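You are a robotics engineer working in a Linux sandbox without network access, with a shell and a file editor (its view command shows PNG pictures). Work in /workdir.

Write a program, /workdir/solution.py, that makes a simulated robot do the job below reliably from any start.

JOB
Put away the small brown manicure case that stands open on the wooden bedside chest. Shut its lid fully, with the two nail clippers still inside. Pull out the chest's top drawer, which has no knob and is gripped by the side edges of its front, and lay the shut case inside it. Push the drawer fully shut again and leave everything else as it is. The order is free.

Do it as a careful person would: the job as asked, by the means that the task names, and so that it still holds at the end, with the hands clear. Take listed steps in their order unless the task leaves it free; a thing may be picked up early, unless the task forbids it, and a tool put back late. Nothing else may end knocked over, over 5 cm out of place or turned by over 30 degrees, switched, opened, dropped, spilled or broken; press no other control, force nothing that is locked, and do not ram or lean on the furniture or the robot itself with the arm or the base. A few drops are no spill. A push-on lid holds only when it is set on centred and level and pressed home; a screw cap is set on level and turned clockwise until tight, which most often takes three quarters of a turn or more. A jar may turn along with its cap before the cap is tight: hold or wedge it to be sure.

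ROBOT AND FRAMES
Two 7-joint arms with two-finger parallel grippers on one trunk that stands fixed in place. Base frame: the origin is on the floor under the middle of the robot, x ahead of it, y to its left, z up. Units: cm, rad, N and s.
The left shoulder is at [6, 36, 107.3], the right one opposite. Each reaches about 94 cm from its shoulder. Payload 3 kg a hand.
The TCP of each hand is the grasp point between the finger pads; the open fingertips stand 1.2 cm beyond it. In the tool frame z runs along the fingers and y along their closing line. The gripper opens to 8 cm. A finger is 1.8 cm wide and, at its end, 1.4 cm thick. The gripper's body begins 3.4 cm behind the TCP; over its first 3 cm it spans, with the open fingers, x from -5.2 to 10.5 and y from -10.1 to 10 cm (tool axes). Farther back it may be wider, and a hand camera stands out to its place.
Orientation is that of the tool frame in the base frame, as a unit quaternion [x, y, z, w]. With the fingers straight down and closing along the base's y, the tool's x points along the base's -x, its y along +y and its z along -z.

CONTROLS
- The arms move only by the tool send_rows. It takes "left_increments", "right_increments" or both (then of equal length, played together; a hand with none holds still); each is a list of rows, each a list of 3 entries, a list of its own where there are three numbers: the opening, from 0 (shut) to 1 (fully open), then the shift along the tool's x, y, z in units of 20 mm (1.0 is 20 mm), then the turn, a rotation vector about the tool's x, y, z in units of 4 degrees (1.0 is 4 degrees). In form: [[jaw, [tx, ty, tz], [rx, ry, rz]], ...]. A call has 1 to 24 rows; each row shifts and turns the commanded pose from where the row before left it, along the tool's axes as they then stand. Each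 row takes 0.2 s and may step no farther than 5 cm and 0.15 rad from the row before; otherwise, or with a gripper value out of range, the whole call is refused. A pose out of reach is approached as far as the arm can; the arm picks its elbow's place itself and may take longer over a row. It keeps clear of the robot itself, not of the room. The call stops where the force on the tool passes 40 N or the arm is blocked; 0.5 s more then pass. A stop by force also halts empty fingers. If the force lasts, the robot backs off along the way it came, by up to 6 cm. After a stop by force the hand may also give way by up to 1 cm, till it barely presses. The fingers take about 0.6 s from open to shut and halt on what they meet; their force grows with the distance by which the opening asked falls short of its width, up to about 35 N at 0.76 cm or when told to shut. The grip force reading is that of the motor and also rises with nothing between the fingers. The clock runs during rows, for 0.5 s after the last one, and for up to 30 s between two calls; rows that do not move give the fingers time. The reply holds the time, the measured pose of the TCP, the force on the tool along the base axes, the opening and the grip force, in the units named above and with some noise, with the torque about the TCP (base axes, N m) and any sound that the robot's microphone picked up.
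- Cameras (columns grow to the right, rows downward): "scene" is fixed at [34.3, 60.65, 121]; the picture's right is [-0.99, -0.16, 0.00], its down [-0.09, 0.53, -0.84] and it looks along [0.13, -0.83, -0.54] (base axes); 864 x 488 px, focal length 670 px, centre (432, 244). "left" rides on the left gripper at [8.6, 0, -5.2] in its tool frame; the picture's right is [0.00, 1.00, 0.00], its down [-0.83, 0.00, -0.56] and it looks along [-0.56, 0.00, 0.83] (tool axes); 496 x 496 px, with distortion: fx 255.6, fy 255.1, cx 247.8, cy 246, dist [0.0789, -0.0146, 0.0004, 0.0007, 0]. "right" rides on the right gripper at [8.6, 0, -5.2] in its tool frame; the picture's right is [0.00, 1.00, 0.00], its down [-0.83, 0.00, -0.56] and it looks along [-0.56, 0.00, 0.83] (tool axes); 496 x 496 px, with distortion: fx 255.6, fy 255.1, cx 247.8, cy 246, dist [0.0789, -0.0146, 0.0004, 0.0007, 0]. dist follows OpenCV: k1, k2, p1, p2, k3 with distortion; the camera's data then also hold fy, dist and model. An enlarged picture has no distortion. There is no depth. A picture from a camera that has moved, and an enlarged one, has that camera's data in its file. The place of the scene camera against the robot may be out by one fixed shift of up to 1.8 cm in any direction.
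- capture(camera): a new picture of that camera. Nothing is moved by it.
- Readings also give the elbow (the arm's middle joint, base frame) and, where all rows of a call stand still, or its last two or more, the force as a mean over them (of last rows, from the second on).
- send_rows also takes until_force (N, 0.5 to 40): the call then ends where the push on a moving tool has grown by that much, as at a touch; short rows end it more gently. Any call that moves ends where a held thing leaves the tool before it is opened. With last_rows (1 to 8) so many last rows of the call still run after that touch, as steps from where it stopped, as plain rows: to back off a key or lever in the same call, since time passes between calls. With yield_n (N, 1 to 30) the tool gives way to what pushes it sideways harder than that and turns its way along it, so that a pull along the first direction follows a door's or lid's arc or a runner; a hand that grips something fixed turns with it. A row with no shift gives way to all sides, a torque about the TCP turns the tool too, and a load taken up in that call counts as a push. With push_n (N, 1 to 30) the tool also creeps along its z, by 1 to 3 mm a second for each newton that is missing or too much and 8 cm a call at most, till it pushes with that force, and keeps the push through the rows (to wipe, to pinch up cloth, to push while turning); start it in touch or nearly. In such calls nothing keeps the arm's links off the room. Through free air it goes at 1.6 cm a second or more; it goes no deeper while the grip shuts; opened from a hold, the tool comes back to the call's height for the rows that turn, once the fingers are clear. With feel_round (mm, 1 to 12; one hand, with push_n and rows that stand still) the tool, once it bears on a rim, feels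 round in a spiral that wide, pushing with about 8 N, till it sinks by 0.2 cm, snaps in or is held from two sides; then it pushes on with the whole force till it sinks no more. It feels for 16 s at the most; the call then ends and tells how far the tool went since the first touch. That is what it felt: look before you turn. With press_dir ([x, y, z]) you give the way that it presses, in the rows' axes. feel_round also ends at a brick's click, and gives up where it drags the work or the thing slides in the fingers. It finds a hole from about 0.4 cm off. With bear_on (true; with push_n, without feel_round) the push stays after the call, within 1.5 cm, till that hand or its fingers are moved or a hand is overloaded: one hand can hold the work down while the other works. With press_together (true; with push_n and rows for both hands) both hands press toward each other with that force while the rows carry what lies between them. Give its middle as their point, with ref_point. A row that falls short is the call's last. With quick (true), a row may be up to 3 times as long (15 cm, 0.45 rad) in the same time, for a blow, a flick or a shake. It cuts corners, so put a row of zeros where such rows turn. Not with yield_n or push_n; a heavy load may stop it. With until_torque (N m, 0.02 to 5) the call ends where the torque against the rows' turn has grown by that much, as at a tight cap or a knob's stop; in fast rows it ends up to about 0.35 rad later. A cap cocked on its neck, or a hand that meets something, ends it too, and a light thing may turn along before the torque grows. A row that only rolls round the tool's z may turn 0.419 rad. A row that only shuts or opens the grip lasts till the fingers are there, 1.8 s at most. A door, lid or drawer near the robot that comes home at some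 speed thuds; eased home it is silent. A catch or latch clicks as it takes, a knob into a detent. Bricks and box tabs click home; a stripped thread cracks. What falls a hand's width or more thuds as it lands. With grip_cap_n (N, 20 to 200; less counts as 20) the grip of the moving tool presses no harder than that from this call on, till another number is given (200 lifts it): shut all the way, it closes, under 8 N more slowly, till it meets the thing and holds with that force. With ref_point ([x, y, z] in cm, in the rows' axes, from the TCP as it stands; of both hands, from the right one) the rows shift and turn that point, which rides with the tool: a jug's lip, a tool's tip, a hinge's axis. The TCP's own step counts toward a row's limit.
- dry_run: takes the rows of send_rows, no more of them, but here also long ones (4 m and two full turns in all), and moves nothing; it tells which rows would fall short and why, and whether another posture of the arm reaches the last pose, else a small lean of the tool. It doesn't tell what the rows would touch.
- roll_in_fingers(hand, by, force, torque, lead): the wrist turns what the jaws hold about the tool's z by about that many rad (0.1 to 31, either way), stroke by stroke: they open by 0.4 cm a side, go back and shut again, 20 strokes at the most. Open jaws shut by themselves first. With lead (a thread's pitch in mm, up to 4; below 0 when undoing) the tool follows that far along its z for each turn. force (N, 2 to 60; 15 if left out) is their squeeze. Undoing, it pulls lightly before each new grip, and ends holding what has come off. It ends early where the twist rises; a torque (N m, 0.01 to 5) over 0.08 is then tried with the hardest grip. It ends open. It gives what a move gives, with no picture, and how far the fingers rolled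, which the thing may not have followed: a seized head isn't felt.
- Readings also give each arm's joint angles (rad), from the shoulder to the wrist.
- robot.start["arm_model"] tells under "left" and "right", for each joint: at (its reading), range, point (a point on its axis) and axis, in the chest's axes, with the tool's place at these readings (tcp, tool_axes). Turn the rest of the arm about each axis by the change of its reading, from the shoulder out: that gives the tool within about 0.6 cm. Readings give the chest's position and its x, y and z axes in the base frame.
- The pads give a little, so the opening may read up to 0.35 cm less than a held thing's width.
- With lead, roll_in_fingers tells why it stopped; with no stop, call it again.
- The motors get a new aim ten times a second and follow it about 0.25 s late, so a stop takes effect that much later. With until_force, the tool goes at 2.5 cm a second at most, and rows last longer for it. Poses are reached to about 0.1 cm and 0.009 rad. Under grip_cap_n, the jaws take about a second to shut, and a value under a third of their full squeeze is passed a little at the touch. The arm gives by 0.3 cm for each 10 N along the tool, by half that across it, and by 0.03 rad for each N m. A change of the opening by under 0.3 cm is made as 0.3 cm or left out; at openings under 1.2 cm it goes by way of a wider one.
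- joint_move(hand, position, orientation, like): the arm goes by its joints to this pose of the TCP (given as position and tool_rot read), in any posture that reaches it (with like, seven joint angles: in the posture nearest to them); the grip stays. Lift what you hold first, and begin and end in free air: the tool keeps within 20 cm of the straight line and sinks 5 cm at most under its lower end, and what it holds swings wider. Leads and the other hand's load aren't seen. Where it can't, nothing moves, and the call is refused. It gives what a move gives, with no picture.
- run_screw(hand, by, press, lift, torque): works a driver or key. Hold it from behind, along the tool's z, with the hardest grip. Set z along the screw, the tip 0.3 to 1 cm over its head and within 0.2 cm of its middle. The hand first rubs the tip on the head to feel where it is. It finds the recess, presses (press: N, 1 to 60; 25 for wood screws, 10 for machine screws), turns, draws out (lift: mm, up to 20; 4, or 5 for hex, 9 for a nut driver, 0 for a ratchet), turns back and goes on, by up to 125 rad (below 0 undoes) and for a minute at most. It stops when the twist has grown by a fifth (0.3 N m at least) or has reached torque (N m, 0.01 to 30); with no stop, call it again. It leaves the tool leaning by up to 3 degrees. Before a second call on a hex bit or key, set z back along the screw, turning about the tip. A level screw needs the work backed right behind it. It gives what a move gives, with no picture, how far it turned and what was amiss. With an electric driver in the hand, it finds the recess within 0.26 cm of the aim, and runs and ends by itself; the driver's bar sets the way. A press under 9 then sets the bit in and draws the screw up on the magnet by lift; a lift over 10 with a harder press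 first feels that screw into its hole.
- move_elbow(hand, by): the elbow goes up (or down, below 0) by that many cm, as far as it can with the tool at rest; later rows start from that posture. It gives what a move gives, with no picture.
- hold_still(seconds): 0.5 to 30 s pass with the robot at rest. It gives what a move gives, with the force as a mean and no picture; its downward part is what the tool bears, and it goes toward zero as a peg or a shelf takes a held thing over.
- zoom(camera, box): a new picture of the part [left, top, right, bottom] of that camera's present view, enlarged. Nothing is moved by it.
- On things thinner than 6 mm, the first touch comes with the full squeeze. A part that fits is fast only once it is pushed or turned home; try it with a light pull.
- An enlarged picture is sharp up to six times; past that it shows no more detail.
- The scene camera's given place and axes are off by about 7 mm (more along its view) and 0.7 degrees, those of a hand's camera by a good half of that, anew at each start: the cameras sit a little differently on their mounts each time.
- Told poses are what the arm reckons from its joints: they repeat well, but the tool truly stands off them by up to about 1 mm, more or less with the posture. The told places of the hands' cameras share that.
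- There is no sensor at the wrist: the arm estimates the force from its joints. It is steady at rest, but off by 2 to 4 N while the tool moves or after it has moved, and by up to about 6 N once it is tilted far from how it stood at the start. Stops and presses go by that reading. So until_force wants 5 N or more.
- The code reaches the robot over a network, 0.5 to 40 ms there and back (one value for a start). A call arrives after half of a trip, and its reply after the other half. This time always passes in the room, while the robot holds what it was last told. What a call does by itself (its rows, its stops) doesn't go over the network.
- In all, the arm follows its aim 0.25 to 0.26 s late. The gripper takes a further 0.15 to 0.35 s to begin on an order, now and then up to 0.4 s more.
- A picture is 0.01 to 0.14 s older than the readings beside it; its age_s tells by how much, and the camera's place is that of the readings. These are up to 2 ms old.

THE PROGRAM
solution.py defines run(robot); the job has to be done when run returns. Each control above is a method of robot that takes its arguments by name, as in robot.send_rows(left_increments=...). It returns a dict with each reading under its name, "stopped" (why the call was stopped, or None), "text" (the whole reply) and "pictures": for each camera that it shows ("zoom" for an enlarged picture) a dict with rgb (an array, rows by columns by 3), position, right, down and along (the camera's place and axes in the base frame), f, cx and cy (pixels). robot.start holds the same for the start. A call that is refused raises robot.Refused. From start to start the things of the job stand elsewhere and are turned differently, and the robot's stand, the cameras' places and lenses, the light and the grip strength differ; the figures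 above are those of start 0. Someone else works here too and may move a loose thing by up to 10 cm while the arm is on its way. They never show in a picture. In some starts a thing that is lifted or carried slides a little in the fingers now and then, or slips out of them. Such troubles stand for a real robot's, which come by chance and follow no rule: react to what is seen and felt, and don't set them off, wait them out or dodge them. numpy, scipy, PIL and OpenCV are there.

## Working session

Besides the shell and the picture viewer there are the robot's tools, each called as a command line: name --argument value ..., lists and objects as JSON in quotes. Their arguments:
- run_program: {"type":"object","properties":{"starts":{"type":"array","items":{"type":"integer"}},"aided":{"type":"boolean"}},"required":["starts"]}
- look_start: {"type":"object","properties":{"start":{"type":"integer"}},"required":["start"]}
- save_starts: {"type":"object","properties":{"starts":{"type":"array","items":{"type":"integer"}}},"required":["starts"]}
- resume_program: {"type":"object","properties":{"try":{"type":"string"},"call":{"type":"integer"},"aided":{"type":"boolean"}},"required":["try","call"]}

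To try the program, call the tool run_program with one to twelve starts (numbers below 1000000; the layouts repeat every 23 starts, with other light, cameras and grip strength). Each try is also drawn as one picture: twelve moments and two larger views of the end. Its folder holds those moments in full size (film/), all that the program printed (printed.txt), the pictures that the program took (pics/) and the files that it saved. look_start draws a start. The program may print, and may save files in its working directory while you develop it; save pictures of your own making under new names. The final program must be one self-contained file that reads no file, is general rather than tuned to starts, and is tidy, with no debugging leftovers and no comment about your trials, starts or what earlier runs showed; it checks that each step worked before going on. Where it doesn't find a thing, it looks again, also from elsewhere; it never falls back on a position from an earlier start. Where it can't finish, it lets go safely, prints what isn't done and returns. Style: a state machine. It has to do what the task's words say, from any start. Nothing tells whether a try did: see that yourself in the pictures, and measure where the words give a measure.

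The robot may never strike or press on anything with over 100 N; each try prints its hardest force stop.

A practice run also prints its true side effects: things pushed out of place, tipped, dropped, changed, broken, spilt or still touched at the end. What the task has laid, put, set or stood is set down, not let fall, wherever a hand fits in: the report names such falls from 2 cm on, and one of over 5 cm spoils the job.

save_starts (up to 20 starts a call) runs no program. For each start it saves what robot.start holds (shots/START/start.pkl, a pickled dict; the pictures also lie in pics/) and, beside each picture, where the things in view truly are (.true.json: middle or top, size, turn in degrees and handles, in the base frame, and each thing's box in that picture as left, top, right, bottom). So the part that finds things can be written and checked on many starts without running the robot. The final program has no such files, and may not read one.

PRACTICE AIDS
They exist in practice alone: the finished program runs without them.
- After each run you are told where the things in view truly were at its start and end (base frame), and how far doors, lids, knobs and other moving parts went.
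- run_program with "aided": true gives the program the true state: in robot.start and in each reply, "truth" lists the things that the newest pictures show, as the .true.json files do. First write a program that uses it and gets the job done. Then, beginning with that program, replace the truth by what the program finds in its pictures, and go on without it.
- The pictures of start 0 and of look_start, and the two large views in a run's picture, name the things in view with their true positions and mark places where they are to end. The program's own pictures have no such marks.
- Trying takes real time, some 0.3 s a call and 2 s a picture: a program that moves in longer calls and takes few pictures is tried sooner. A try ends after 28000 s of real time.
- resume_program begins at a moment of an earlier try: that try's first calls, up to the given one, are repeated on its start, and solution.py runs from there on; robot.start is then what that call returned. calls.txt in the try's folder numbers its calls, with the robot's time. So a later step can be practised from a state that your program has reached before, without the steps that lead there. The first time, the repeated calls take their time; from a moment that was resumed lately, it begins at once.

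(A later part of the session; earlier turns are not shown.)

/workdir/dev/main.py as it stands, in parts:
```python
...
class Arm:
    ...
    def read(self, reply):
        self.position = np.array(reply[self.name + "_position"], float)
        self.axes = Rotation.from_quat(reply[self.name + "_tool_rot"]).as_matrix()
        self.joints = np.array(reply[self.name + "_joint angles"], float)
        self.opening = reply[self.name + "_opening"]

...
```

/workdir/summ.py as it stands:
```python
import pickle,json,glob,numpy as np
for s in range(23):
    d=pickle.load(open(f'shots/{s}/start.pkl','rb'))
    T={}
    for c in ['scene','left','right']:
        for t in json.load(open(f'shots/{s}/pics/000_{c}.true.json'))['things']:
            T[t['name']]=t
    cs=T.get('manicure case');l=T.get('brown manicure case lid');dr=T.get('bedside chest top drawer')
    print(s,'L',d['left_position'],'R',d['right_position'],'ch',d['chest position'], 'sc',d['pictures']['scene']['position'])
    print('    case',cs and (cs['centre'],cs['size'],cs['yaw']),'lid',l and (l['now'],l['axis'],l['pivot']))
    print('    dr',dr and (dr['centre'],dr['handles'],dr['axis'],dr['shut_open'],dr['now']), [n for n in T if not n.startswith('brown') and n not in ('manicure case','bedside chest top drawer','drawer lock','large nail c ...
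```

```bash
cd /workdir/dev; python -m pyflakes main.py 2>&1 | head; python - <<'E'
import re,ast
src=open('main.py').read()
t=ast.parse(src)
names=[]
for n in ast.walk(t):
    if isinstance(n,(ast.FunctionDef,ast.ClassDef)): names.append(n.name)
for n in t.body:
    if isinstance(n,ast.Assign):
        for x in n.targets:
            if isinstance(x,ast.Name): names.append(x.id)
for n in names:
    c=len(re.findall(r'\b'+n+r'\b',src))
    if c<2: print('unused',n)
print(max(len(l) for l in src.splitlines()))
E
cp main.py ../solution.py; ls /workdir/runs | tail -12; cat dbg.py | head -80
```

```text
python3.13: No module named pyflakes
120
013_start55
013_start56
013_start60
013_start63
014_start0
014_start10
014_start14
014_start17
014_start4
014_start5
014_start7
014_start8


# ======================= DEBUG =======================
import pickle as _pk, time as _time
np.set_printoptions(precision=2,suppress=True,linewidth=200)
_T={}; _LOG=[]; _OUT=open('log.txt','w') if False else None
def _p(*a): _LINES.append(' '.join(str(x) for x in a))
_LINES=[]
class _R:
    def __init__(s,r): s._r=r; s.start=r.start; s.Refused=r.Refused; s.n=0; s.last=r.start; s._t(r.start)
    def _t(s,d):
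        for t in d.get('truth',[]) or []: _T[t['name']]=t
    def __getattr__(s,name):
        f=getattr(s._r,name)
        def g(**k):
            d=f(**k); s.n+=1; s._t(d)
            if name=='capture':
                c=k['camera']; _LOG.append(dict(n=s.n,cam=c,pic=d['pictures'][c],pos=s.last.get(c+'_position'),rot=s.last.get(c+'_tool_rot'),truth=dict(_T)))
                _p(s.n,'capture',c)
            elif name=='send_rows':
                s.last=d
                h='left' if 'left_increments' in k else 'right'
                ex=[l[:110] for l in d['text'].split('\n') if not l.startswith(('left','right','chest','time_s'))]
                _p(s.n,'t',d['time_s'],h,len(k[h+'_increments']),{a:b for a,b in k.items() if 'incr' not in a} or '',d[h+'_position'],'F',d[h+'_force'],'o',d[h+'_opening'],'q',np.array(d[h+'_joint angles']),'el',np.round(d[h+'_elbow']),ex or '')
            elif name=='joint_move':
                s.last=d; h=k['hand']; ex=[l[:200] for l in d['text'].split('\n') if not l.startswith(('left','right','chest','time_s'))]
                _p(s.n,'t',d['time_s'],h,'0 JOINT',d[h+'_position'],'like',np.array(k['like']),'q',np.array(d[h+'_joint angles']),ex)
            else: _p(s.n,name,d['text'][:300])
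            return d
        return g
def _truecase():
    c=_T.get('manicure case'); l=_T.get('brown manicure case lid')
    return c and l and (c['centre'],c['yaw']-90,l['now'],c.get('tilt'))
_fit_case0=fit_case
def fit_case(views,surface,guess=None):
    t=_time.time(); c,o=_fit_case0(views,surface,guess); tc=_truecase(); e=''
    if c and tc: e='ERR %.2f %.2f yaw %.1f lid %.1f'%(c.x-tc[0][0],c.y-tc[0][1],(math.degrees(c.yaw)-tc[1]+90)%180-90,math.degrees(c.lid)-tc[2])
    _p('  CASE n=%d'%len(views),c and '%.2f %.2f yaw %.1f lid %.1f z %.1f'%(c.x,c.y,math.degrees(c.yaw),math.degrees(c.lid),c.floor),'iou %.3f'%o,e,'(%.1fs)'%(_time.time()-t)); return c,o
_fit_chest0=fit_chest
def fit_chest(chest,views,*a):
    c,e=_fit_chest0(chest,views,*a); d=_T.get('bedside chest top drawer'); er=''
    if d:
        yaw=math.atan2(-d['axis'][1],-d['axis'][0]); h=np.array(d['handles'][0])+heading(yaw)*d['now']; v=c.at(0,0)-h
        er='ERR back %.2f right %.2f yaw %.2f'%(v@heading(yaw)+0.8+FRONT_INSET,v@heading(yaw-math.pi/2),math.degrees(c.yaw-yaw))
    _p('  CHEST n=%d'%len(views),'%.2f %.2f %.2f'%(c.x,c.y,math.degrees(c.yaw)),e,er); return c,e
_cs0=camera_shift
def camera_shift(*a):
    r=_cs0(*a); _p('  CAL %.2f'%r[0],r[1]); return r
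_bp0=best_plan
def best_plan(plans,*a):
    t=_time.time(); seen=[]
    def g():
        for p in plans: seen.append(round(float(p.slack),2)); yield p
    p=_bp0(g(),*a)
    if p is None or len(seen)>1 or p.posture is not None or p.slack<0.25:
        _p('  PLAN',seen,p and (p.arm.name,'lean %.0f'%math.degrees(math.acos(min(1,-p.way[0][1][2,2]))),'slack %.2f'%p.slack,p.posture),'(%.1fs)'%(_time.time()-t))
    return p
def _wrap(name):
    f=getattr(Job,name)
    def g(self):
        _p('STATE',name)
        try: return f(self)
        except Exception as e: _p('  EXC',repr(e)); raise
    g.__name__=name; setattr(Job,name,g)
for _n in list(Job.TRIES)+['finish']: _wrap(_n)
_run0=run
def run(robot):
    _LOG.clear(); _LINES.clear(); _T.clear()
    try: _run0(_R(robot))
    finally:
        open('log.txt','w').write('\n'.join(_LINES)+'\n')
        _pk.dump(dict(start={k:v for k,v in robot.start.items()},log=_LOG),open('log.pkl','wb'))
```

```bash
cd /workdir/dev; python summ.py 014; grep -n -E "STATE|CASE|EXC" ../runs/014_start7/log.txt | head -40; cat inj.py
```

```text
014_start0 L0 SiLiOOiPYiLiDF t 173.9 iou 0.92 lid 85.9,85.4,1.1,2.9,2.9,0.6 err [0.2, 0.22, 1.4, 1.9]  back 0.18 right -0.59 yaw -0.69 ['click', 'thud'] z 45.97 cal 0.73 2
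014_start4 L4 SiLiOOiPisiPYiDF t 178.8 iou 0.94 lid 83.7,83.7,1.1,0.0,1.7,0.0,1.7 err [0.18, 0.23, 1.2, 1.4]  back 0.22 right -1.11 yaw 0.22 ['click'] z 45.85 cal 0.63 3
014_start5 L5 SiLiOOiPisiPYiDF t 193.6 iou 0.00 lid 83.7,83.7,0.6,0.0,0.0,2.3,1.1 err [0.33, 0.12, 0.7, 1.4]  back -0.11 right -0.88 yaw 0.30 ['click', 'thud'] z 45.95 cal 0.71 2
014_start7 L7 SiLiOOiGiPYiDF t 170.5 iou 0.94 lid 84.2,83.7,0.6,2.3,4.0,0.0 err [0.14, 0.11, 0.5, 3.0]  back 0.12 right -0.83 yaw -0.30 ['click'] z 45.87 cal 0.73 2
014_start8 L8 SiLiLiOOiPYiDF t 167.3 iou 0.96 lid 83.7,83.7,1.1,0.6,1.7,0.0 err [0.26, 0.17, 0.4, 1.4]  back -0.14 right -0.66 yaw 0.02 ['click'] z 45.95 cal 0.71 2
        EXC Setback("the left arm stopped: stopped in row 10 (left hand): the force on the tool changed by as much as was asked; the commanded pose now lies on the row's line, as far along as the tool got")
014_start10 L10 SiLiOOiPiPYiDF t 166.8 iou 0.92 lid 84.2,83.7,0.0,0.0,0.0,0.0 err [0.32, 0.32, 1.3, 1.4]  back -0.08 right -1.37 yaw 0.26 ['click'] z 45.83 cal 0.72 2
        EXC Setback("the right arm stopped: stopped in row 7 (right hand): the force on the tool changed by as much as was asked; the commanded pose now lies on the row's line, as far along as the tool got"
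014_start14 L14 SiLiOOiPYiLiDF t 169.8 iou 0.89 lid 85.9,83.7,4.6,3.4,6.3,1.1 err [0.11, 0.15, 1.4, 5.3]  back 0.28 right -0.53 yaw -0.17 ['click'] z 45.92 cal 0.77 2
014_start17 L17 SiLiOOiPisiPYiDF t 190.6 iou 0.00 lid 4.6,90.5,2.9,2.9,0.0,2.3,3.4 err [0.54, 0.33, 1.2, 80.5]  back 0.09 right -0.40 yaw 0.36 ['click', 'thud, thud'] z 45.77 cal 0.72 2
3:STATE survey
10:  CASE n=2 80.79 -41.48 yaw 248.0 lid 84.2 z 59.1 iou 0.935 ERR -0.01 -0.08 yaw 0.0 lid -0.9 (0.5s)
11:STATE inspect
16:  CASE n=2 80.82 -41.51 yaw 248.3 lid 83.7 z 59.1 iou 0.957 ERR 0.02 -0.11 yaw 0.3 lid -1.4 (0.3s)
17:STATE shut_lid
21:  CASE n=1 80.80 -41.51 yaw 248.3 lid 83.7 z 59.1 iou 0.959 ERR -0.00 -0.11 yaw 0.3 lid -1.4 (0.1s)
27:STATE inspect
32:  CASE n=2 80.80 -41.48 yaw 247.5 lid 0.6 z 59.1 iou 0.967 ERR -0.00 -0.08 yaw -0.5 lid -0.4 (0.3s)
33:STATE open_drawer
47:STATE open_drawer
57:STATE inspect
62:  CASE n=2 80.76 -41.44 yaw 248.0 lid 2.3 z 59.1 iou 0.970 ERR -0.04 -0.04 yaw -0.0 lid 1.3 (0.3s)
64:STATE drag_case
68:  CASE n=1 80.76 -41.49 yaw 247.7 lid 1.1 z 59.1 iou 0.980 ERR -0.04 -0.09 yaw -0.3 lid 0.1 (0.1s)
73:STATE inspect
79:  CASE n=2 76.20 -40.96 yaw 248.0 lid 4.0 z 59.1 iou 0.974 ERR -0.10 0.04 yaw 0.0 lid 3.0 (0.4s)
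80:STATE pick_case
83:  CASE n=1 76.23 -41.06 yaw 248.0 lid 1.1 z 59.1 iou 0.982 ERR -0.07 -0.06 yaw 0.0 lid 0.1 (0.0s)
87:STATE lay_case
94:STATE inspect
99:  CASE n=2 60.76 -40.54 yaw 270.3 lid 0.0 z 44.3 iou 0.963 ERR -0.14 -0.04 yaw 0.3 lid -1.0 (0.3s)
100:STATE shut_drawer
113:STATE finish

# ======================= INJECT =======================
_MODES=__MODES__
_M={}
_run1=run
def run(robot):
    _M.clear(); _M['mode']=_MODES.get(round(robot.start['left_position'][0],1),''); print('MODE',_M['mode']); _run1(robot)
def _once(k):
    if _M['mode'].split(':')[0]==k and not _M.get('done'): _M['done']=True; _p('  INJECT',_M['mode']); return True
def _arg(): return [float(x) for x in _M['mode'].split(':')[1:]]
_lay0=Job.lay_case
def lay_case(self):
    if _once('drop'):
        arm=self.arm; p,a=arm.aim; arm.move((p+CARRY_LIFT*UP,a),step=.8); g=self.carry[0]; f=_arg()[0]
        arm.move((arm.aim[0]*(1-f)+g[0]*f,a if f<1 else g[1]),step=2); arm.set_jaws(8); self.case=None; raise Setback('injected drop')
    r=_lay0(self)
    if _once('repress'): self.shut=False
    return r
Job.lay_case=lay_case
_pick0=Job.pick_case
def pick_case(self):
    if _once('drag'): return self.drag_case
    return _pick0(self)
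Job.pick_case=pick_case
_conf0=Job.confirm_case
def confirm_case(self):
    c=_conf0(self)
    if (c.lid>1 and _once('shovelid')) or (c.lid<1 and _once('shovepick')):
        a,b=_arg(); d=a*heading(c.yaw)+b*heading(c.yaw+math.pi/2); c=c._replace(x=c.x+d[0],y=c.y+d[1])
    return c
Job.confirm_case=confirm_case
```

```bash
cd /workdir/dev; cat fake.py; ls ../runs/014_start5; cat ../runs/014_start5/printed.txt
```

```text
# kinematic dry run of the planners on all layouts
from ana import *
import json,time,sys
def truth(s):
    T={}
    for c in ('scene','left','right'):
        for f in glob.glob(f'../shots/{s}/pics/*{c}.true.json'):
            d=json.load(open(f)); d=d if isinstance(d,list) else d.get('things',d)
            for t in d: T[t['name']]=t
    return T
NOTE=[]
def go(arm,plan,upto=None):
    if plan is None: raise Setback('none')
    if plan.posture is None: q,_=arm.linkage.follow(arm.joints,arm.route(plan.way[0]))
    else: q=plan.posture
    q,_=arm.linkage.follow(q,plan.way[:upto]); arm.joints=q; arm.aim=plan.way[:upto][-1]; arm.parked=False
def fbegin(self,plan):
    go(self,plan,1)
    if len(plan.way)==1 and plan.way[0][0][2]>90 and self.name=='right': NOTE.append('park%s(%.0f,%.0f|%.2f)'%('' if plan.posture is None else 'J',*plan.way[0][0][:2],plan.slack))
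Arm.begin=fbegin; Arm.look=lambda s:None
def show(n,p,t): return '%s %s'%(n,'NONE' if p is None else '%s%s %.2f l%.0f'%(p.arm.name[0],'' if p.posture is None else 'J',p.slack,math.degrees(math.acos(min(1,-p.way[0][1][2,2])))))+'(%.0f)'%(time.time()-t)
def do(j,n,plans):
    t=time.time(); p=best_plan(plans); NOTE.append(show(n,p,t))
    if p: j.begin(p); q,_=p.arm.linkage.follow(p.arm.joints,p.way); p.arm.joints=q; p.arm.aim=p.way[-1]
    return p
def sim(s,move=(0,0)):
    NOTE.clear()
    st=pickle.load(open(f'../shots/{s}/start.pkl','rb')); j=Job.__new__(Job); j.robot=Fake(st); j.arms=[Arm(j.robot,n) for n in ('left','right')]; j.pulled=0
    class v: truth=truth(s)
    ch=truechest(v); c=truecase(v); o=ch.at(0,-0.7); j.place_chest(Chest(o[0],o[1],ch.yaw)); j.case=c=c._replace(x=c.x+move[0],y=c.y+move[1])
    look=lambda c: j.views_from(c.middle*[1,1,0]+UP*TRAVEL_Z,(0.6,-0.6))
    try:
        j.top_views(12); look(c)
        do(j,'lid',(j.arm.plan(j.lid_way(c,a)) for a in j.reaching_axes())); look(c)
        for leans,goal in (((40,35,30,25),FIRST_PULL),((0,15),FULL_PULL)):
            do(j,'edge',j.edge_plans(leans,goal)); j.pulled=goal
        look(c); p=do(j,'pick',j.carrying_plans())
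        if p: NOTE.append('r%.0f'%((p.way[-1][0]-j.chest.at(0,0))@j.chest.right)); look(c._replace(x=p.way[-1][0][0],y=p.way[-1][0][1]))
        p=do(j,'push',j.pushing_plans())
        if p: NOTE.append('r%.0f'%((p.way[-1][0]-j.chest.at(0,0))@j.chest.right))
    except Setback as e: NOTE.append('SETBACK')
    return '%d %s d%.0f '%(s,move,np.linalg.norm((c.middle-j.arms_near(c.middle)[0].shoulder)[:2]))+' | '.join(NOTE)
if __name__=='__main__':
    from multiprocessing import Pool
    with Pool(4) as P:
        for r in P.map(sim,map(int,sys.argv[1:])): print(r)
calls.txt
film
film.png
log.pkl
log.txt
pics
printed.txt
solution.py
MODE drop:1
lay_case: injected drop
The shut case lies in the shut drawer.
```

```bash
cd /workdir/dev; cat main.py dbg.py > ../solution.py
```

```text
(no output)
```

run_program --starts '[200,201,202,203,204,205,206,207,208,209,210,211]'

```text
start 200: the program ran to its end; ended at 158 s after 73 calls; force stops 0; side effects: none; picture: runs/015_start200/film.png
truly, at the start (base frame, cm): brown manicure case lid middle [67.1, 4.2, 63.4], turned to 85.1 degrees (shut 0.0, open 180.0); bedside chest top drawer middle [77.1, 20.4, 47.0], slid to 0.0 (shut 0.0, open 33.0); manicure case middle [68.7, 7.4, 59.6], turned 153.0 degrees; brown set file elastic middle [67.3, 4.2, 61.7], slid to -0.0 (shut 0.0, open 0.6); brown set small nail clipper lever middle [69.0, 5.8, 59.8], turned to -0.0 degrees (shut 0.0, open 174.0); brown set small nail clipper jaw middle [69.1, 5.7, 59.7], turned to -0.0 degrees (shut 0.0, open 2.0); brown set small clipper elastic middle [69.4, 5.6, 59.7], slid to 0.24 (shut 0.0, open 0.6); small nail clipper middle [69.5, 5.5, 59.5], turned 153.0 degrees; brown set spare elastic middle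 [70.0, 6.7, 59.4], slid to -0.0 (shut 0.0, open 0.6); brown set large nail clipper lever middle [70.3, 8.2, 59.8], turned to -0.0 degrees (shut 0.0, open 174.0); brown set large nail clipper jaw middle [70.3, 8.1, 59.7], turned to -0.0 degrees (shut 0.0, open 2.0); brown set large clipper elastic middle [70.6, 8.0, 59.7], slid to 0.24 (shut 0.0, open 0.6); large nail clipper middle [70.8, 7.9, 59.5], turned 153.0 degrees; brown case clasp button middle [70.2, 10.3, 59.9], slid to -0.0 (shut 0.0, open 0.2); ear pick middle [89.5, 28.0, 59.2], turned -60.0 degrees; drawer lock middle [79.4, -6.7, 52.9], turned to -0.0 degrees (shut 0.0, open 90.0)
truly, at the end (base frame, cm): brown manicure case lid middle [72.2, 20.5, 46.1], turned to 1.0 degrees (shut 0.0, open 180.0); bedside chest top drawer middle [77.1, 20.4, 47.0], slid to -0.0 (shut 0.0, open 33.0); manicure case middle [72.2, 20.5, 44.8], turned -135.0 degrees; drawer lock middle [79.4, -6.7, 52.9], turned to -0.0 degrees (shut 0.0, open 90.0); brown case clasp button middle [69.9, 22.8, 45.1], slid to -0.0 (shut 0.0, open 0.2); desk lamp middle [51.0, -82.0, 97.8], turned -37.0 degrees
truly, parts that move: brown manicure case lid turns from 0 (shut) to 180 (open) degrees: 85.1 at the start, 0 to 85.1 on the way, 1 at the end; bedside chest top drawer slides from 0 (shut) to 330 (open) mm: 0 at the start, 0 to 248.4 on the way, -0 at the end; brown set file elastic slides from 0 (shut) to 6 (open) mm: -0 at the start, -0 to -0 on the way, -0 at the end; brown set small nail clipper lever turns from 0 (shut) to 174 (open) degrees: -0 at the start, -0 to -0 on the way, -0 at the end; brown set small nail clipper jaw turns from 0 (shut) to 2 (open) degrees: -0 at the start, -0 to -0 on the way, -0 at the end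; brown set small clipper elastic slides from 0 (shut) to 6 (open) mm: 2.4 at the start, 2.4 to 2.4 on the way, 2.4 at the end; brown set spare elastic slides from 0 (shut) to 6 (open) mm: -0 at the start, -0 to -0 on the way, -0 at the end; brown set large nail clipper lever turns from 0 (shut) to 174 (open) degrees: -0 at the start, -0 to -0 on the way, -0 at the end
The shut case lies in the shut drawer.

start 201: the program ran to its end; ended at 157 s after 74 calls; force stops 0; side effects: none; picture: runs/015_start201/film.png
truly, at the start (base frame, cm): brown manicure case lid middle [71.6, -19.6, 63.4], turned to 85.1 degrees (shut 0.0, open 180.0); bedside chest top drawer middle [78.9, -20.1, 47.0], slid to 0.0 (shut 0.0, open 33.0); manicure case middle [74.9, -20.9, 59.6], turned 68.0 degrees; drawer lock middle [61.4, -40.9, 52.9], turned to -0.0 degrees (shut 0.0, open 90.0); brown set spare elastic middle [74.4, -22.2, 59.4], slid to -0.0 (shut 0.0, open 0.6); brown set large clipper elastic middle [75.7, -22.8, 59.7], slid to 0.24 (shut 0.0, open 0.6); large nail clipper middle [75.6, -22.9, 59.5], turned 68.0 degrees; brown set large nail clipper lever middle [75.8, -22.4, 59.8], turned to -0.0 degrees (shut 0.0, open 174.0); brown set large nail clipper jaw middle [75.8, -22.5, 59.7], turned to -0.0 degrees (shut 0.0, open 2.0)
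truly, at the end (base frame, cm): bedside chest top drawer middle [78.9, -20.1, 47.0], slid to 0.0 (shut 0.0, open 33.0); ear pick middle [87.0, -23.5, 59.2], turned -105.0 degrees; drawer lock middle [61.4, -40.9, 52.9], turned to -0.0 degrees (shut 0.0, open 90.0)
truly, parts that move: brown manicure case lid turns from 0 (shut) to 180 (open) degrees: 85.1 at the start, 0 to 85.1 on the way, 1 at the end; bedside chest top drawer slides from 0 (shut) to 330 (open) mm: 0 at the start, 0 to 253.4 on the way, 0 at the end; drawer lock turns from 0 (shut) to 90 (open) degrees: -0 at the start, -0 to -0 on the way, -0 at the end; brown set spare elastic slides from 0 (shut) to 6 (open) mm: -0 at the start, -0 to -0 on the way, -0 at the end; brown set large clipper elastic slides from 0 (shut) to 6 (open) mm: 2.4 at the start, 2.4 to 2.4 on the way, 2.4 at the end; brown set large nail clipper lever turns from 0 (shut) to 174 (open) degrees: -0 at the start, -0 to -0 on the way, -0 at the end; brown set large nail clipper jaw turns from 0 (shut) to 2 (open) degrees: -0 at the start, -0 to -0 on the way, -0 at the end; brown case clasp button slides from 0 (shut) to 2 (open) mm: -0 at the start, -0 to -0 on the way, -0 at the end
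The shut case lies in the shut drawer.

start 202: the program ran to its end; ended at 160 s after 73 calls; force stops 0; side effects: none; picture: runs/015_start202/film.png
truly, at the start (base frame, cm): brown manicure case lid middle [72.1, 17.4, 63.4], turned to 85.1 degrees (shut 0.0, open 180.0); bedside chest top drawer middle [77.1, 20.4, 47.0], slid to 0.0 (shut 0.0, open 33.0); manicure case middle [75.0, 15.4, 59.6], turned 57.0 degrees; drawer lock middle [79.4, -6.7, 52.9], turned to -0.0 degrees (shut 0.0, open 90.0); brown set small nail clipper lever middle [73.4, 15.3, 59.8], turned to -0.0 degrees (shut 0.0, open 174.0); brown set small nail clipper jaw middle [73.3, 15.2, 59.7], turned to -0.0 degrees (shut 0.0, open 2.0); brown set small clipper elastic middle [73.2, 14.9, 59.7], slid to 0.24 (shut 0.0, open 0.6); small nail clipper middle [73.1, 14.8, 59.5], turned 57.0 degrees; brown set spare elastic middle [74.2, 14.2, 59.4], slid to -0.0 (shut 0.0, open 0.6); brown set large clipper elastic middle [75.4, 13.4, 59.7], slid to 0.24 (shut 0.0, open 0.6); large nail clipper middle [75.3, 13.3, 59.5], turned 57.0 degrees; brown set large nail clipper lever middle [75.6, 13.8, 59.8], turned to -0.0 degrees (shut 0.0, open 174.0); brown set large nail clipper jaw middle [75.6, 13.7, 59.7], turned to -0.0 degrees (shut 0.0, open 2.0); brown case clasp button middle [77.7, 13.7, 59.9], slid to -0.0 (shut 0.0, open 0.2); ear pick middle [86.7, 25.3, 59.2], turned -60.0 degrees
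truly, at the end (base frame, cm): brown manicure case lid middle [72.2, 20.5, 46.1], turned to 1.0 degrees (shut 0.0, open 180.0); bedside chest top drawer middle [77.1, 20.4, 47.0], slid to -0.0 (shut 0.0, open 33.0); manicure case middle [72.2, 20.5, 44.8], turned 45.0 degrees; drawer lock middle [79.4, -6.7, 52.9], turned to -0.0 degrees (shut 0.0, open 90.0); desk lamp middle [51.0, -82.0, 97.8], turned -37.0 degrees
truly, parts that move: brown manicure case lid turns from 0 (shut) to 180 (open) degrees: 85.1 at the start, 0 to 85.1 on the way, 1 at the end; bedside chest top drawer slides from 0 (shut) to 330 (open) mm: 0 at the start, 0 to 248.1 on the way, -0 at the end; drawer lock turns from 0 (shut) to 90 (open) degrees: -0 at the start, -0 to -0 on the way, -0 at the end; brown set small nail clipper lever turns from 0 (shut) to 174 (open) degrees: -0 at the start, -0 to -0 on the way, -0 at the end; brown set small nail clipper jaw turns from 0 (shut) to 2 (open) degrees: -0 at the start, -0 to -0 on the way, -0 at the end; brown set small clipper elastic slides from 0 (shut) to 6 (open) mm: 2.4 at the start, 2.4 to 2.4 on the way, 2.4 at the end; brown set spare elastic slides from 0 (shut) to 6 (open) mm: -0 at the start, -0 to -0 on the way, -0 at the end; brown set large clipper elastic slides from 0 (shut) to 6 (open) mm: 2.4 at the start, 2.4 to 2.4 on the way, 2.4 at the end
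The shut case lies in the shut drawer.

start 203: the program ran to its end; ended at 153 s after 72 calls; force stops 0; side effects: none; picture: runs/015_start203/film.png
truly, at the start (base frame, cm): brown manicure case lid middle [81.7, 21.8, 63.4], turned to 85.1 degrees (shut 0.0, open 180.0); bedside chest top drawer middle [84.2, 27.5, 47.0], slid to 0.0 (shut 0.0, open 33.0); manicure case middle [81.3, 18.3, 59.6], turned -7.0 degrees; brown set pusher elastic middle [81.5, 21.5, 65.2], slid to -0.0 (shut 0.0, open 0.6); brown set ear pick elastic middle [81.5, 21.6, 64.2], slid to -0.0 (shut 0.0, open 0.6); brown set tweezers elastic middle [81.5, 21.7, 63.0], slid to -0.0 (shut 0.0, open 0.6); brown set file elastic middle [81.5, 21.8, 61.7], slid to -0.0 (shut 0.0, open 0.6); brown set small clipper elastic middle [80.0, 19.8, 59.7], slid to 0.24 (shut 0.0, open 0.6); small nail clipper middle [79.9, 19.8, 59.5], turned -7.0 degrees; brown set small nail clipper lever middle [80.5, 19.7, 59.8], turned to -0.0 degrees (shut 0.0, open 174.0); brown set small nail clipper jaw middle [80.4, 19.7, 59.7], turned to -0.0 degrees (shut 0.0, open 2.0); brown set spare elastic middle [79.9, 18.5, 59.4], slid to -0.0 (shut 0.0, open 0.6); brown set large clipper elastic middle [79.7, 17.1, 59.7], slid to 0.24 (shut 0.0, open 0.6); large nail clipper middle [79.5, 17.1, 59.5], turned -7.0 degrees; brown set large nail clipper lever middle [80.1, 17.1, 59.8], turned to -0.0 degrees (shut 0.0, open 174.0); brown set large nail clipper jaw middle [80.0, 17.1, 59.7], turned to -0.0 degrees (shut 0.0, open 2.0)
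truly, at the end (base frame, cm): brown manicure case lid middle [76.9, 31.5, 46.1], turned to 1.0 degrees (shut 0.0, open 180.0); bedside chest top drawer middle [84.2, 27.5, 47.0], slid to 0.0 (shut 0.0, open 33.0); manicure case middle [76.9, 31.4, 44.8], turned 45.0 degrees; drawer lock middle [86.4, 0.4, 52.9], turned to -0.0 degrees (shut 0.0, open 90.0); desk lamp middle [58.1, -74.9, 97.8], turned -37.0 degrees; brown case clasp button middle [79.2, 29.2, 45.1], slid to -0.0 (shut 0.0, open 0.2); desk lamp cord middle [70.9, -64.9, 78.4]
truly, parts that move: brown manicure case lid turns from 0 (shut) to 180 (open) degrees: 85.1 at the start, -0 to 85.1 on the way, 1 at the end; bedside chest top drawer slides from 0 (shut) to 330 (open) mm: 0 at the start, 0 to 247.8 on the way, 0 at the end; brown set pusher elastic slides from 0 (shut) to 6 (open) mm: -0 at the start, -0 to -0 on the way, -0 at the end; brown set ear pick elastic slides from 0 (shut) to 6 (open) mm: -0 at the start, -0 to -0 on the way, -0 at the end; brown set tweezers elastic slides from 0 (shut) to 6 (open) mm: -0 at the start, -0 to -0 on the way, -0 at the end; brown set file elastic slides from 0 (shut) to 6 (open) mm: -0 at the start, -0 to -0 on the way, -0 at the end; brown set small clipper elastic slides from 0 (shut) to 6 (open) mm: 2.4 at the start, 2.4 to 2.4 on the way, 2.4 at the end; brown set small nail clipper lever turns from 0 (shut) to 174 (open) degrees: -0 at the start, -0 to -0 on the way, -0 at the end
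The shut case lies in the shut drawer.

start 204: the program ran to its end; ended at 156 s after 70 calls; force stops 0; side effects: none; picture: runs/015_start204/film.png
truly, at the start (base frame, cm): brown manicure case lid middle [78.5, -22.8, 63.4], turned to 85.1 degrees (shut 0.0, open 180.0); bedside chest top drawer middle [78.9, -20.1, 47.0], slid to 0.0 (shut 0.0, open 33.0); manicure case middle [74.9, -22.6, 59.6], turned -94.0 degrees; drawer lock middle [61.3, -40.9, 52.9], turned to -0.0 degrees (shut 0.0, open 90.0); brown case clasp button middle [71.7, -22.4, 59.9], slid to -0.0 (shut 0.0, open 0.2); brown set pusher elastic middle [78.1, -22.6, 65.2], slid to -0.0 (shut 0.0, open 0.6); brown set ear pick elastic middle [78.2, -22.6, 64.2], slid to -0.0 (shut 0.0, open 0.6); brown set large nail clipper lever middle [73.6, -21.5, 59.8], turned to -0.0 degrees (shut 0.0, open 174.0); brown set large nail clipper jaw middle [73.6, -21.4, 59.7], turned to -0.0 degrees (shut 0.0, open 2.0); brown set large clipper elastic middle [73.7, -21.1, 59.7], slid to 0.24 (shut 0.0, open 0.6); large nail clipper middle [73.7, -20.9, 59.5], turned -94.0 degrees; brown set tweezers elastic middle [78.3, -22.6, 63.0], slid to -0.0 (shut 0.0, open 0.6); brown set spare elastic middle [75.1, -21.1, 59.4], slid to -0.0 (shut 0.0, open 0.6); brown set file elastic middle [78.4, -22.6, 61.7], slid to -0.0 (shut 0.0, open 0.6); brown set small nail clipper lever middle [76.3, -21.7, 59.8], turned to -0.0 degrees (shut 0.0, open 174.0); brown set small nail clipper jaw middle [76.3, -21.6, 59.7], turned to -0.0 degrees (shut 0.0, open 2.0)
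truly, at the end (base frame, cm): bedside chest top drawer middle [78.9, -20.1, 47.0], slid to -0.0 (shut 0.0, open 33.0); ear pick middle [87.2, -23.5, 59.2], turned -106.0 degrees
truly, parts that move: brown manicure case lid turns from 0 (shut) to 180 (open) degrees: 85.1 at the start, 0 to 85.1 on the way, 1 at the end; bedside chest top drawer slides from 0 (shut) to 330 (open) mm: 0 at the start, 0 to 250.2 on the way, -0 at the end; drawer lock turns from 0 (shut) to 90 (open) degrees: -0 at the start, -0 to -0 on the way, -0 at the end; brown case clasp button slides from 0 (shut) to 2 (open) mm: -0 at the start, -0 to -0 on the way, -0 at the end; brown set pusher elastic slides from 0 (shut) to 6 (open) mm: -0 at the start, -0 to -0 on the way, -0 at the end; brown set ear pick elastic slides from 0 (shut) to 6 (open) mm: -0 at the start, -0 to -0 on the way, -0 at the end; brown set large nail clipper lever turns from 0 (shut) to 174 (open) degrees: -0 at the start, -0 to -0 on the way, -0 at the end; brown set large nail clipper jaw turns from 0 (shut) to 2 (open) degrees: -0 at the start, -0 to -0 on the way, -0 at the end
The shut case lies in the shut drawer.

start 205: the program ran to its end; ended at 158 s after 74 calls; force stops 0; side effects: none; picture: runs/015_start205/film.png
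truly, at the start (base frame, cm): brown manicure case lid middle [81.5, -24.9, 63.4], turned to 85.1 degrees (shut 0.0, open 180.0); bedside chest top drawer middle [83.9, -25.1, 47.0], slid to 0.0 (shut 0.0, open 33.0); manicure case middle [78.4, -26.6, 59.6], turned -62.0 degrees; drawer lock middle [66.4, -45.9, 52.9], turned to -0.0 degrees (shut 0.0, open 90.0); brown case clasp button middle [75.6, -28.1, 59.9], slid to -0.0 (shut 0.0, open 0.2); brown set large nail clipper lever middle [76.7, -26.3, 59.8], turned to -0.0 degrees (shut 0.0, open 174.0); brown set large nail clipper jaw middle [76.6, -26.2, 59.7], turned to -0.0 degrees (shut 0.0, open 2.0); brown set large clipper elastic middle [76.5, -25.9, 59.7], slid to 0.24 (shut 0.0, open 0.6); large nail clipper middle [76.4, -25.8, 59.5], turned -62.0 degrees; brown set spare elastic middle [77.7, -25.3, 59.4], slid to -0.0 (shut 0.0, open 0.6); brown set small nail clipper lever middle [79.1, -25.1, 59.8], turned to -0.0 degrees (shut 0.0, open 174.0); brown set small nail clipper jaw middle [79.1, -25.0, 59.7], turned to -0.0 degrees (shut 0.0, open 2.0); brown set small clipper elastic middle [78.9, -24.7, 59.7], slid to 0.24 (shut 0.0, open 0.6); small nail clipper middle [78.8, -24.5, 59.5], turned -62.0 degrees
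truly, at the end (base frame, cm): bedside chest top drawer middle [83.9, -25.1, 47.0], slid to 0.0 (shut 0.0, open 33.0); drawer lock middle [66.4, -45.9, 52.9], turned to -0.0 degrees (shut 0.0, open 90.0); ear pick middle [91.5, -28.5, 59.2], turned -105.0 degrees
truly, parts that move: brown manicure case lid turns from 0 (shut) to 180 (open) degrees: 85.1 at the start, 0.1 to 85.1 on the way, 1 at the end; bedside chest top drawer slides from 0 (shut) to 330 (open) mm: 0 at the start, 0 to 249.9 on the way, 0 at the end; drawer lock turns from 0 (shut) to 90 (open) degrees: -0 at the start, -0 to -0 on the way, -0 at the end; brown case clasp button slides from 0 (shut) to 2 (open) mm: -0 at the start, -0 to -0 on the way, -0 at the end; brown set large nail clipper lever turns from 0 (shut) to 174 (open) degrees: -0 at the start, -0 to -0 on the way, -0 at the end; brown set large nail clipper jaw turns from 0 (shut) to 2 (open) degrees: -0 at the start, -0 to -0 on the way, -0 at the end; brown set large clipper elastic slides from 0 (shut) to 6 (open) mm: 2.4 at the start, 2.4 to 2.4 on the way, 2.4 at the end; brown set spare elastic slides from 0 (shut) to 6 (open) mm: -0 at the start, -0 to -0 on the way, -0 at the end
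The shut case lies in the shut drawer.

start 206: the program ran to its end; ended at 153 s after 73 calls; force stops 0; side effects: none; picture: runs/015_start206/film.png
truly, at the start (base frame, cm): brown manicure case lid middle [76.0, 20.4, 63.4], turned to 85.1 degrees (shut 0.0, open 180.0); bedside chest top drawer middle [84.2, 27.5, 47.0], slid to 0.0 (shut 0.0, open 33.0); manicure case middle [75.8, 16.8, 59.6], turned -2.0 degrees; brown set pusher elastic middle [75.7, 20.0, 65.2], slid to -0.0 (shut 0.0, open 0.6); brown set ear pick elastic middle [75.7, 20.1, 64.2], slid to -0.0 (shut 0.0, open 0.6); brown set tweezers elastic middle [75.7, 20.2, 63.0], slid to -0.0 (shut 0.0, open 0.6); brown set file elastic middle [75.7, 20.3, 61.7], slid to -0.0 (shut 0.0, open 0.6); brown set small clipper elastic middle [74.4, 18.2, 59.7], slid to 0.24 (shut 0.0, open 0.6); small nail clipper middle [74.3, 18.2, 59.5], turned -2.0 degrees; brown set small nail clipper lever middle [74.9, 18.2, 59.8], turned to -0.0 degrees (shut 0.0, open 174.0); brown set small nail clipper jaw middle [74.8, 18.2, 59.7], turned to -0.0 degrees (shut 0.0, open 2.0); brown set spare elastic middle [74.4, 16.9, 59.4], slid to -0.0 (shut 0.0, open 0.6); brown set large clipper elastic middle [74.3, 15.5, 59.7], slid to 0.24 (shut 0.0, open 0.6); large nail clipper middle [74.1, 15.5, 59.5], turned -2.0 degrees; brown set large nail clipper lever middle [74.7, 15.5, 59.8], turned to -0.0 degrees (shut 0.0, open 174.0); brown set large nail clipper jaw middle [74.6, 15.5, 59.7], turned to -0.0 degrees (shut 0.0, open 2.0)
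truly, at the end (base frame, cm): brown manicure case lid middle [77.7, 29.7, 46.1], turned to 1.0 degrees (shut 0.0, open 180.0); bedside chest top drawer middle [84.2, 27.5, 47.0], slid to -0.0 (shut 0.0, open 33.0); manicure case middle [77.7, 29.7, 44.8], turned 45.0 degrees; drawer lock middle [86.4, 0.4, 52.9], turned to -0.0 degrees (shut 0.0, open 90.0); desk lamp middle [58.1, -74.9, 97.8], turned -37.0 degrees
truly, parts that move: brown manicure case lid turns from 0 (shut) to 180 (open) degrees: 85.1 at the start, 0 to 85.1 on the way, 1 at the end; bedside chest top drawer slides from 0 (shut) to 330 (open) mm: 0 at the start, 0 to 248.8 on the way, -0 at the end; brown set pusher elastic slides from 0 (shut) to 6 (open) mm: -0 at the start, -0 to -0 on the way, -0 at the end; brown set ear pick elastic slides from 0 (shut) to 6 (open) mm: -0 at the start, -0 to -0 on the way, -0 at the end; brown set tweezers elastic slides from 0 (shut) to 6 (open) mm: -0 at the start, -0 to -0 on the way, -0 at the end; brown set file elastic slides from 0 (shut) to 6 (open) mm: -0 at the start, -0 to -0 on the way, -0 at the end; brown set small clipper elastic slides from 0 (shut) to 6 (open) mm: 2.4 at the start, 2.4 to 2.4 on the way, 2.4 at the end; brown set small nail clipper lever turns from 0 (shut) to 174 (open) degrees: -0 at the start, -0 to -0 on the way, -0 at the end
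The shut case lies in the shut drawer.

start 207: the program ran to its end; ended at 156 s after 72 calls; force stops 0; side effects: none; picture: runs/015_start207/film.png
truly, at the start (base frame, cm): brown manicure case lid middle [70.2, -23.9, 63.4], turned to 85.1 degrees (shut 0.0, open 180.0); bedside chest top drawer middle [78.9, -25.1, 47.0], slid to 0.0 (shut 0.0, open 33.0); manicure case middle [72.1, -26.9, 59.6], turned 32.0 degrees; brown set small nail clipper lever middle [70.5, -26.3, 59.8], turned to -0.0 degrees (shut 0.0, open 174.0); brown set small nail clipper jaw middle [70.4, -26.4, 59.7], turned to -0.0 degrees (shut 0.0, open 2.0); brown set small clipper elastic middle [70.1, -26.5, 59.7], slid to 0.24 (shut 0.0, open 0.6); brown set spare elastic middle [70.8, -27.6, 59.4], slid to -0.0 (shut 0.0, open 0.6); drawer lock middle [61.4, -45.9, 52.9], turned to -0.0 degrees (shut 0.0, open 90.0); brown set large nail clipper lever middle [71.9, -28.6, 59.8], turned to -0.0 degrees (shut 0.0, open 174.0); brown set large nail clipper jaw middle [71.8, -28.7, 59.7], turned to -0.0 degrees (shut 0.0, open 2.0); brown set large clipper elastic middle [71.6, -28.8, 59.7], slid to 0.24 (shut 0.0, open 0.6); large nail clipper middle [71.4, -28.9, 59.5], turned 32.0 degrees
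truly, at the end (base frame, cm): bedside chest top drawer middle [78.9, -25.1, 47.0], slid to 0.0 (shut 0.0, open 33.0); drawer lock middle [61.4, -45.9, 52.9], turned to -0.0 degrees (shut 0.0, open 90.0); ear pick middle [85.6, -28.5, 59.2], turned -105.0 degrees
truly, parts that move: brown manicure case lid turns from 0 (shut) to 180 (open) degrees: 85.1 at the start, -0 to 85.1 on the way, 1 at the end; bedside chest top drawer slides from 0 (shut) to 330 (open) mm: 0 at the start, 0 to 246.5 on the way, 0 at the end; brown set small nail clipper lever turns from 0 (shut) to 174 (open) degrees: -0 at the start, -0 to -0 on the way, -0 at the end; brown set small nail clipper jaw turns from 0 (shut) to 2 (open) degrees: -0 at the start, -0 to -0 on the way, -0 at the end; brown set small clipper elastic slides from 0 (shut) to 6 (open) mm: 2.4 at the start, 2.4 to 2.4 on the way, 2.4 at the end; brown set spare elastic slides from 0 (shut) to 6 (open) mm: -0 at the start, -0 to -0 on the way, -0 at the end; drawer lock turns from 0 (shut) to 90 (open) degrees: -0 at the start, -0 to -0 on the way, -0 at the end; brown set large nail clipper lever turns from 0 (shut) to 174 (open) degrees: -0 at the start, -0 to -0 on the way, -0 at the end
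The shut case lies in the shut drawer.

start 208: the program ran to its end; ended at 153 s after 76 calls; force stops 0; side effects: none; picture: runs/015_start208/film.png
truly, at the start (base frame, cm): brown manicure case lid middle [65.6, -15.2, 63.4], turned to 85.1 degrees (shut 0.0, open 180.0); bedside chest top drawer middle [78.9, -15.1, 47.0], slid to 0.0 (shut 0.0, open 33.0); manicure case middle [65.0, -18.7, 59.6], turned -10.0 degrees; brown set pusher elastic middle [65.3, -15.6, 65.2], slid to -0.0 (shut 0.0, open 0.6); brown set ear pick elastic middle [65.3, -15.5, 64.2], slid to -0.0 (shut 0.0, open 0.6); brown set tweezers elastic middle [65.3, -15.4, 63.0], slid to -0.0 (shut 0.0, open 0.6); drawer lock middle [61.4, -35.9, 52.9], turned to -0.0 degrees (shut 0.0, open 90.0); brown case clasp button middle [64.4, -21.9, 59.9], slid to -0.0 (shut 0.0, open 0.2); brown set file elastic middle [65.4, -15.3, 61.7], slid to -0.0 (shut 0.0, open 0.6); brown set large clipper elastic middle [63.3, -19.8, 59.7], slid to 0.24 (shut 0.0, open 0.6); brown set large nail clipper lever middle [63.7, -19.9, 59.8], turned to -0.0 degrees (shut 0.0, open 174.0); brown set large nail clipper jaw middle [63.6, -19.9, 59.7], turned to -0.0 degrees (shut 0.0, open 2.0); large nail clipper middle [63.1, -19.8, 59.5], turned -10.0 degrees; brown set spare elastic middle [63.5, -18.5, 59.4], slid to -0.0 (shut 0.0, open 0.6); brown set small clipper elastic middle [63.7, -17.2, 59.7], slid to 0.24 (shut 0.0, open 0.6); brown set small nail clipper lever middle [64.2, -17.3, 59.8], turned to -0.0 degrees (shut 0.0, open 174.0)
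truly, at the end (base frame, cm): bedside chest top drawer middle [78.9, -15.1, 47.0], slid to 0.0 (shut 0.0, open 33.0); drawer lock middle [61.4, -35.9, 52.9], turned to -0.0 degrees (shut 0.0, open 90.0); ear pick middle [92.7, -18.5, 59.2], turned -106.0 degrees
truly, parts that move: brown manicure case lid turns from 0 (shut) to 180 (open) degrees: 85.1 at the start, 0 to 85.1 on the way, 1 at the end; bedside chest top drawer slides from 0 (shut) to 330 (open) mm: 0 at the start, 0 to 247.7 on the way, 0 at the end; brown set pusher elastic slides from 0 (shut) to 6 (open) mm: -0 at the start, -0 to -0 on the way, -0 at the end; brown set ear pick elastic slides from 0 (shut) to 6 (open) mm: -0 at the start, -0 to -0 on the way, -0 at the end; brown set tweezers elastic slides from 0 (shut) to 6 (open) mm: -0 at the start, -0 to -0 on the way, -0 at the end; drawer lock turns from 0 (shut) to 90 (open) degrees: -0 at the start, -0 to -0 on the way, -0 at the end; brown case clasp button slides from 0 (shut) to 2 (open) mm: -0 at the start, -0 to -0 on the way, -0 at the end; brown set file elastic slides from 0 (shut) to 6 (open) mm: -0 at the start, -0 to -0 on the way, -0 at the end
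The shut case lies in the shut drawer.

start 209: the program ran to its end; ended at 180 s after 86 calls; force stops 0; side effects: none; picture: runs/015_start209/film.png
truly, at the start (base frame, cm): brown manicure case lid middle [74.8, -27.9, 63.4], turned to 85.1 degrees (shut 0.0, open 180.0); bedside chest top drawer middle [83.9, -25.1, 47.0], slid to 0.0 (shut 0.0, open 33.0); manicure case middle [71.4, -28.9, 59.6], turned -73.0 degrees; brown case clasp button middle [68.3, -29.8, 59.9], slid to -0.0 (shut 0.0, open 0.2); brown set pusher elastic middle [74.4, -27.8, 65.2], slid to -0.0 (shut 0.0, open 0.6); brown set large nail clipper lever middle [69.7, -28.3, 59.8], turned to -0.0 degrees (shut 0.0, open 174.0); brown set large nail clipper jaw middle [69.7, -28.2, 59.7], turned to -0.0 degrees (shut 0.0, open 2.0); brown set large clipper elastic middle [69.6, -27.9, 59.7], slid to 0.24 (shut 0.0, open 0.6); large nail clipper middle [69.6, -27.7, 59.5], turned -73.0 degrees; brown set ear pick elastic middle [74.4, -27.8, 64.2], slid to -0.0 (shut 0.0, open 0.6); brown set tweezers elastic middle [74.6, -27.7, 63.0], slid to -0.0 (shut 0.0, open 0.6); brown set spare elastic middle [71.0, -27.5, 59.4], slid to -0.0 (shut 0.0, open 0.6); brown set small nail clipper lever middle [72.3, -27.6, 59.8], turned to -0.0 degrees (shut 0.0, open 174.0); brown set small nail clipper jaw middle [72.3, -27.5, 59.7], turned to -0.0 degrees (shut 0.0, open 2.0); brown set small clipper elastic middle [72.2, -27.1, 59.7], slid to 0.24 (shut 0.0, open 0.6); brown set file elastic middle [74.6, -27.7, 61.7], slid to -0.0 (shut 0.0, open 0.6)
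truly, at the end (base frame, cm): bedside chest top drawer middle [83.9, -25.1, 47.0], slid to 0.0 (shut 0.0, open 33.0); drawer lock middle [66.4, -45.9, 52.9], turned to -0.0 degrees (shut 0.0, open 90.0); ear pick middle [94.0, -28.5, 59.2], turned -105.0 degrees
truly, parts that move: brown manicure case lid turns from 0 (shut) to 180 (open) degrees: 85.1 at the start, -0 to 85.1 on the way, 1 at the end; bedside chest top drawer slides from 0 (shut) to 330 (open) mm: 0 at the start, 0 to 248.5 on the way, 0 at the end; brown case clasp button slides from 0 (shut) to 2 (open) mm: -0 at the start, -0 to -0 on the way, -0 at the end; brown set pusher elastic slides from 0 (shut) to 6 (open) mm: -0 at the start, -0 to -0 on the way, -0 at the end; brown set large nail clipper lever turns from 0 (shut) to 174 (open) degrees: -0 at the start, -0 to -0 on the way, -0 at the end; brown set large nail clipper jaw turns from 0 (shut) to 2 (open) degrees: -0 at the start, -0 to -0 on the way, -0 at the end; brown set large clipper elastic slides from 0 (shut) to 6 (open) mm: 2.4 at the start, 2.4 to 2.4 on the way, 2.4 at the end; brown set ear pick elastic slides from 0 (shut) to 6 (open) mm: -0 at the start, -0 to -0 on the way, -0 at the end
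The shut case lies in the shut drawer.

start 210: the program ran to its end; ended at 161 s after 75 calls; force stops 0; side effects: none; picture: runs/015_start210/film.png
truly, at the start (base frame, cm): brown manicure case lid middle [74.2, -27.1, 63.4], turned to 85.1 degrees (shut 0.0, open 180.0); bedside chest top drawer middle [83.9, -25.1, 47.0], slid to 0.0 (shut 0.0, open 33.0); manicure case middle [70.6, -27.1, 59.6], turned -90.0 degrees; brown case clasp button middle [67.4, -27.1, 59.9], slid to -0.0 (shut 0.0, open 0.2); drawer lock middle [66.4, -45.9, 52.9], turned to -0.0 degrees (shut 0.0, open 90.0); brown set large nail clipper lever middle [69.3, -26.0, 59.8], turned to -0.0 degrees (shut 0.0, open 174.0); brown set large nail clipper jaw middle [69.3, -25.9, 59.7], turned to -0.0 degrees (shut 0.0, open 2.0); brown set large clipper elastic middle [69.3, -25.6, 59.7], slid to 0.24 (shut 0.0, open 0.6); large nail clipper middle [69.3, -25.4, 59.5], turned -90.0 degrees; brown set spare elastic middle [70.7, -25.6, 59.4], slid to -0.0 (shut 0.0, open 0.6); brown set small nail clipper lever middle [72.0, -26.1, 59.8], turned to -0.0 degrees (shut 0.0, open 174.0); brown set small nail clipper jaw middle [72.0, -26.0, 59.7], turned to -0.0 degrees (shut 0.0, open 2.0); brown set small clipper elastic middle [72.0, -25.6, 59.7], slid to 0.24 (shut 0.0, open 0.6); small nail clipper middle [72.0, -25.5, 59.5], turned -90.0 degrees
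truly, at the end (base frame, cm): bedside chest top drawer middle [83.9, -25.1, 47.0], slid to 0.0 (shut 0.0, open 33.0); drawer lock middle [66.4, -45.9, 52.9], turned to -0.0 degrees (shut 0.0, open 90.0); ear pick middle [94.8, -28.5, 59.2], turned -105.0 degrees
truly, parts that move: brown manicure case lid turns from 0 (shut) to 180 (open) degrees: 85.1 at the start, 0.1 to 85.1 on the way, 1 at the end; bedside chest top drawer slides from 0 (shut) to 330 (open) mm: 0 at the start, 0 to 251.5 on the way, 0 at the end; brown case clasp button slides from 0 (shut) to 2 (open) mm: -0 at the start, -0 to -0 on the way, -0 at the end; drawer lock turns from 0 (shut) to 90 (open) degrees: -0 at the start, -0 to -0 on the way, -0 at the end; brown set large nail clipper lever turns from 0 (shut) to 174 (open) degrees: -0 at the start, -0 to -0 on the way, -0 at the end; brown set large nail clipper jaw turns from 0 (shut) to 2 (open) degrees: -0 at the start, -0 to -0 on the way, -0 at the end; brown set large clipper elastic slides from 0 (shut) to 6 (open) mm: 2.4 at the start, 2.4 to 2.4 on the way, 2.4 at the end; brown set spare elastic slides from 0 (shut) to 6 (open) mm: -0 at the start, -0 to -0 on the way, -0 at the end
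The shut case lies in the shut drawer.

start 211: the program ran to its end; ended at 156 s after 75 calls; force stops 0; side effects: none; picture: runs/015_start211/film.png
truly, at the start (base frame, cm): brown manicure case lid middle [80.2, -26.0, 63.4], turned to 85.1 degrees (shut 0.0, open 180.0); bedside chest top drawer middle [83.9, -25.1, 47.0], slid to 0.0 (shut 0.0, open 33.0); manicure case middle [78.6, -29.3, 59.6], turned -25.0 degrees; brown set tweezers elastic middle [79.9, -26.1, 63.0], slid to -0.0 (shut 0.0, open 0.6); brown set large clipper elastic middle [76.7, -29.9, 59.7], slid to 0.24 (shut 0.0, open 0.6); brown case clasp button middle [77.3, -32.2, 59.9], slid to -0.0 (shut 0.0, open 0.2); large nail clipper middle [76.6, -29.8, 59.5], turned -25.0 degrees; brown set large nail clipper lever middle [77.1, -30.1, 59.8], turned to -0.0 degrees (shut 0.0, open 174.0); brown set large nail clipper jaw middle [77.0, -30.0, 59.7], turned to -0.0 degrees (shut 0.0, open 2.0); brown set small clipper elastic middle [77.9, -27.5, 59.7], slid to 0.24 (shut 0.0, open 0.6); small nail clipper middle [77.8, -27.4, 59.5], turned -25.0 degrees; brown set spare elastic middle [77.3, -28.6, 59.4], slid to -0.0 (shut 0.0, open 0.6); brown set small nail clipper jaw middle [78.2, -27.6, 59.7], turned to -0.0 degrees (shut 0.0, open 2.0); brown set small nail clipper lever middle [78.3, -27.6, 59.8], turned to -0.0 degrees (shut 0.0, open 174.0); drawer lock middle [66.4, -45.9, 52.9], turned to -0.0 degrees (shut 0.0, open 90.0)
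truly, at the end (base frame, cm): bedside chest top drawer middle [83.9, -25.1, 47.0], slid to 0.0 (shut 0.0, open 33.0); drawer lock middle [66.4, -45.9, 52.9], turned to -0.0 degrees (shut 0.0, open 90.0); ear pick middle [90.9, -28.5, 59.2], turned -105.0 degrees
truly, parts that move: brown manicure case lid turns from 0 (shut) to 180 (open) degrees: 85.1 at the start, 0 to 85.1 on the way, 1 at the end; bedside chest top drawer slides from 0 (shut) to 330 (open) mm: 0 at the start, 0 to 248.7 on the way, 0 at the end; brown set tweezers elastic slides from 0 (shut) to 6 (open) mm: -0 at the start, -0 to -0 on the way, -0 at the end; brown set large clipper elastic slides from 0 (shut) to 6 (open) mm: 2.4 at the start, 2.4 to 2.4 on the way, 2.4 at the end; brown case clasp button slides from 0 (shut) to 2 (open) mm: -0 at the start, -0 to -0 on the way, -0 at the end; brown set large nail clipper lever turns from 0 (shut) to 174 (open) degrees: -0 at the start, -0 to -0 on the way, -0 at the end; brown set large nail clipper jaw turns from 0 (shut) to 2 (open) degrees: -0 at the start, -0 to -0 on the way, -0 at the end; brown set small clipper elastic slides from 0 (shut) to 6 (open) mm: 2.4 at the start, 2.4 to 2.4 on the way, 2.4 at the end
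The shut case lies in the shut drawer.
```

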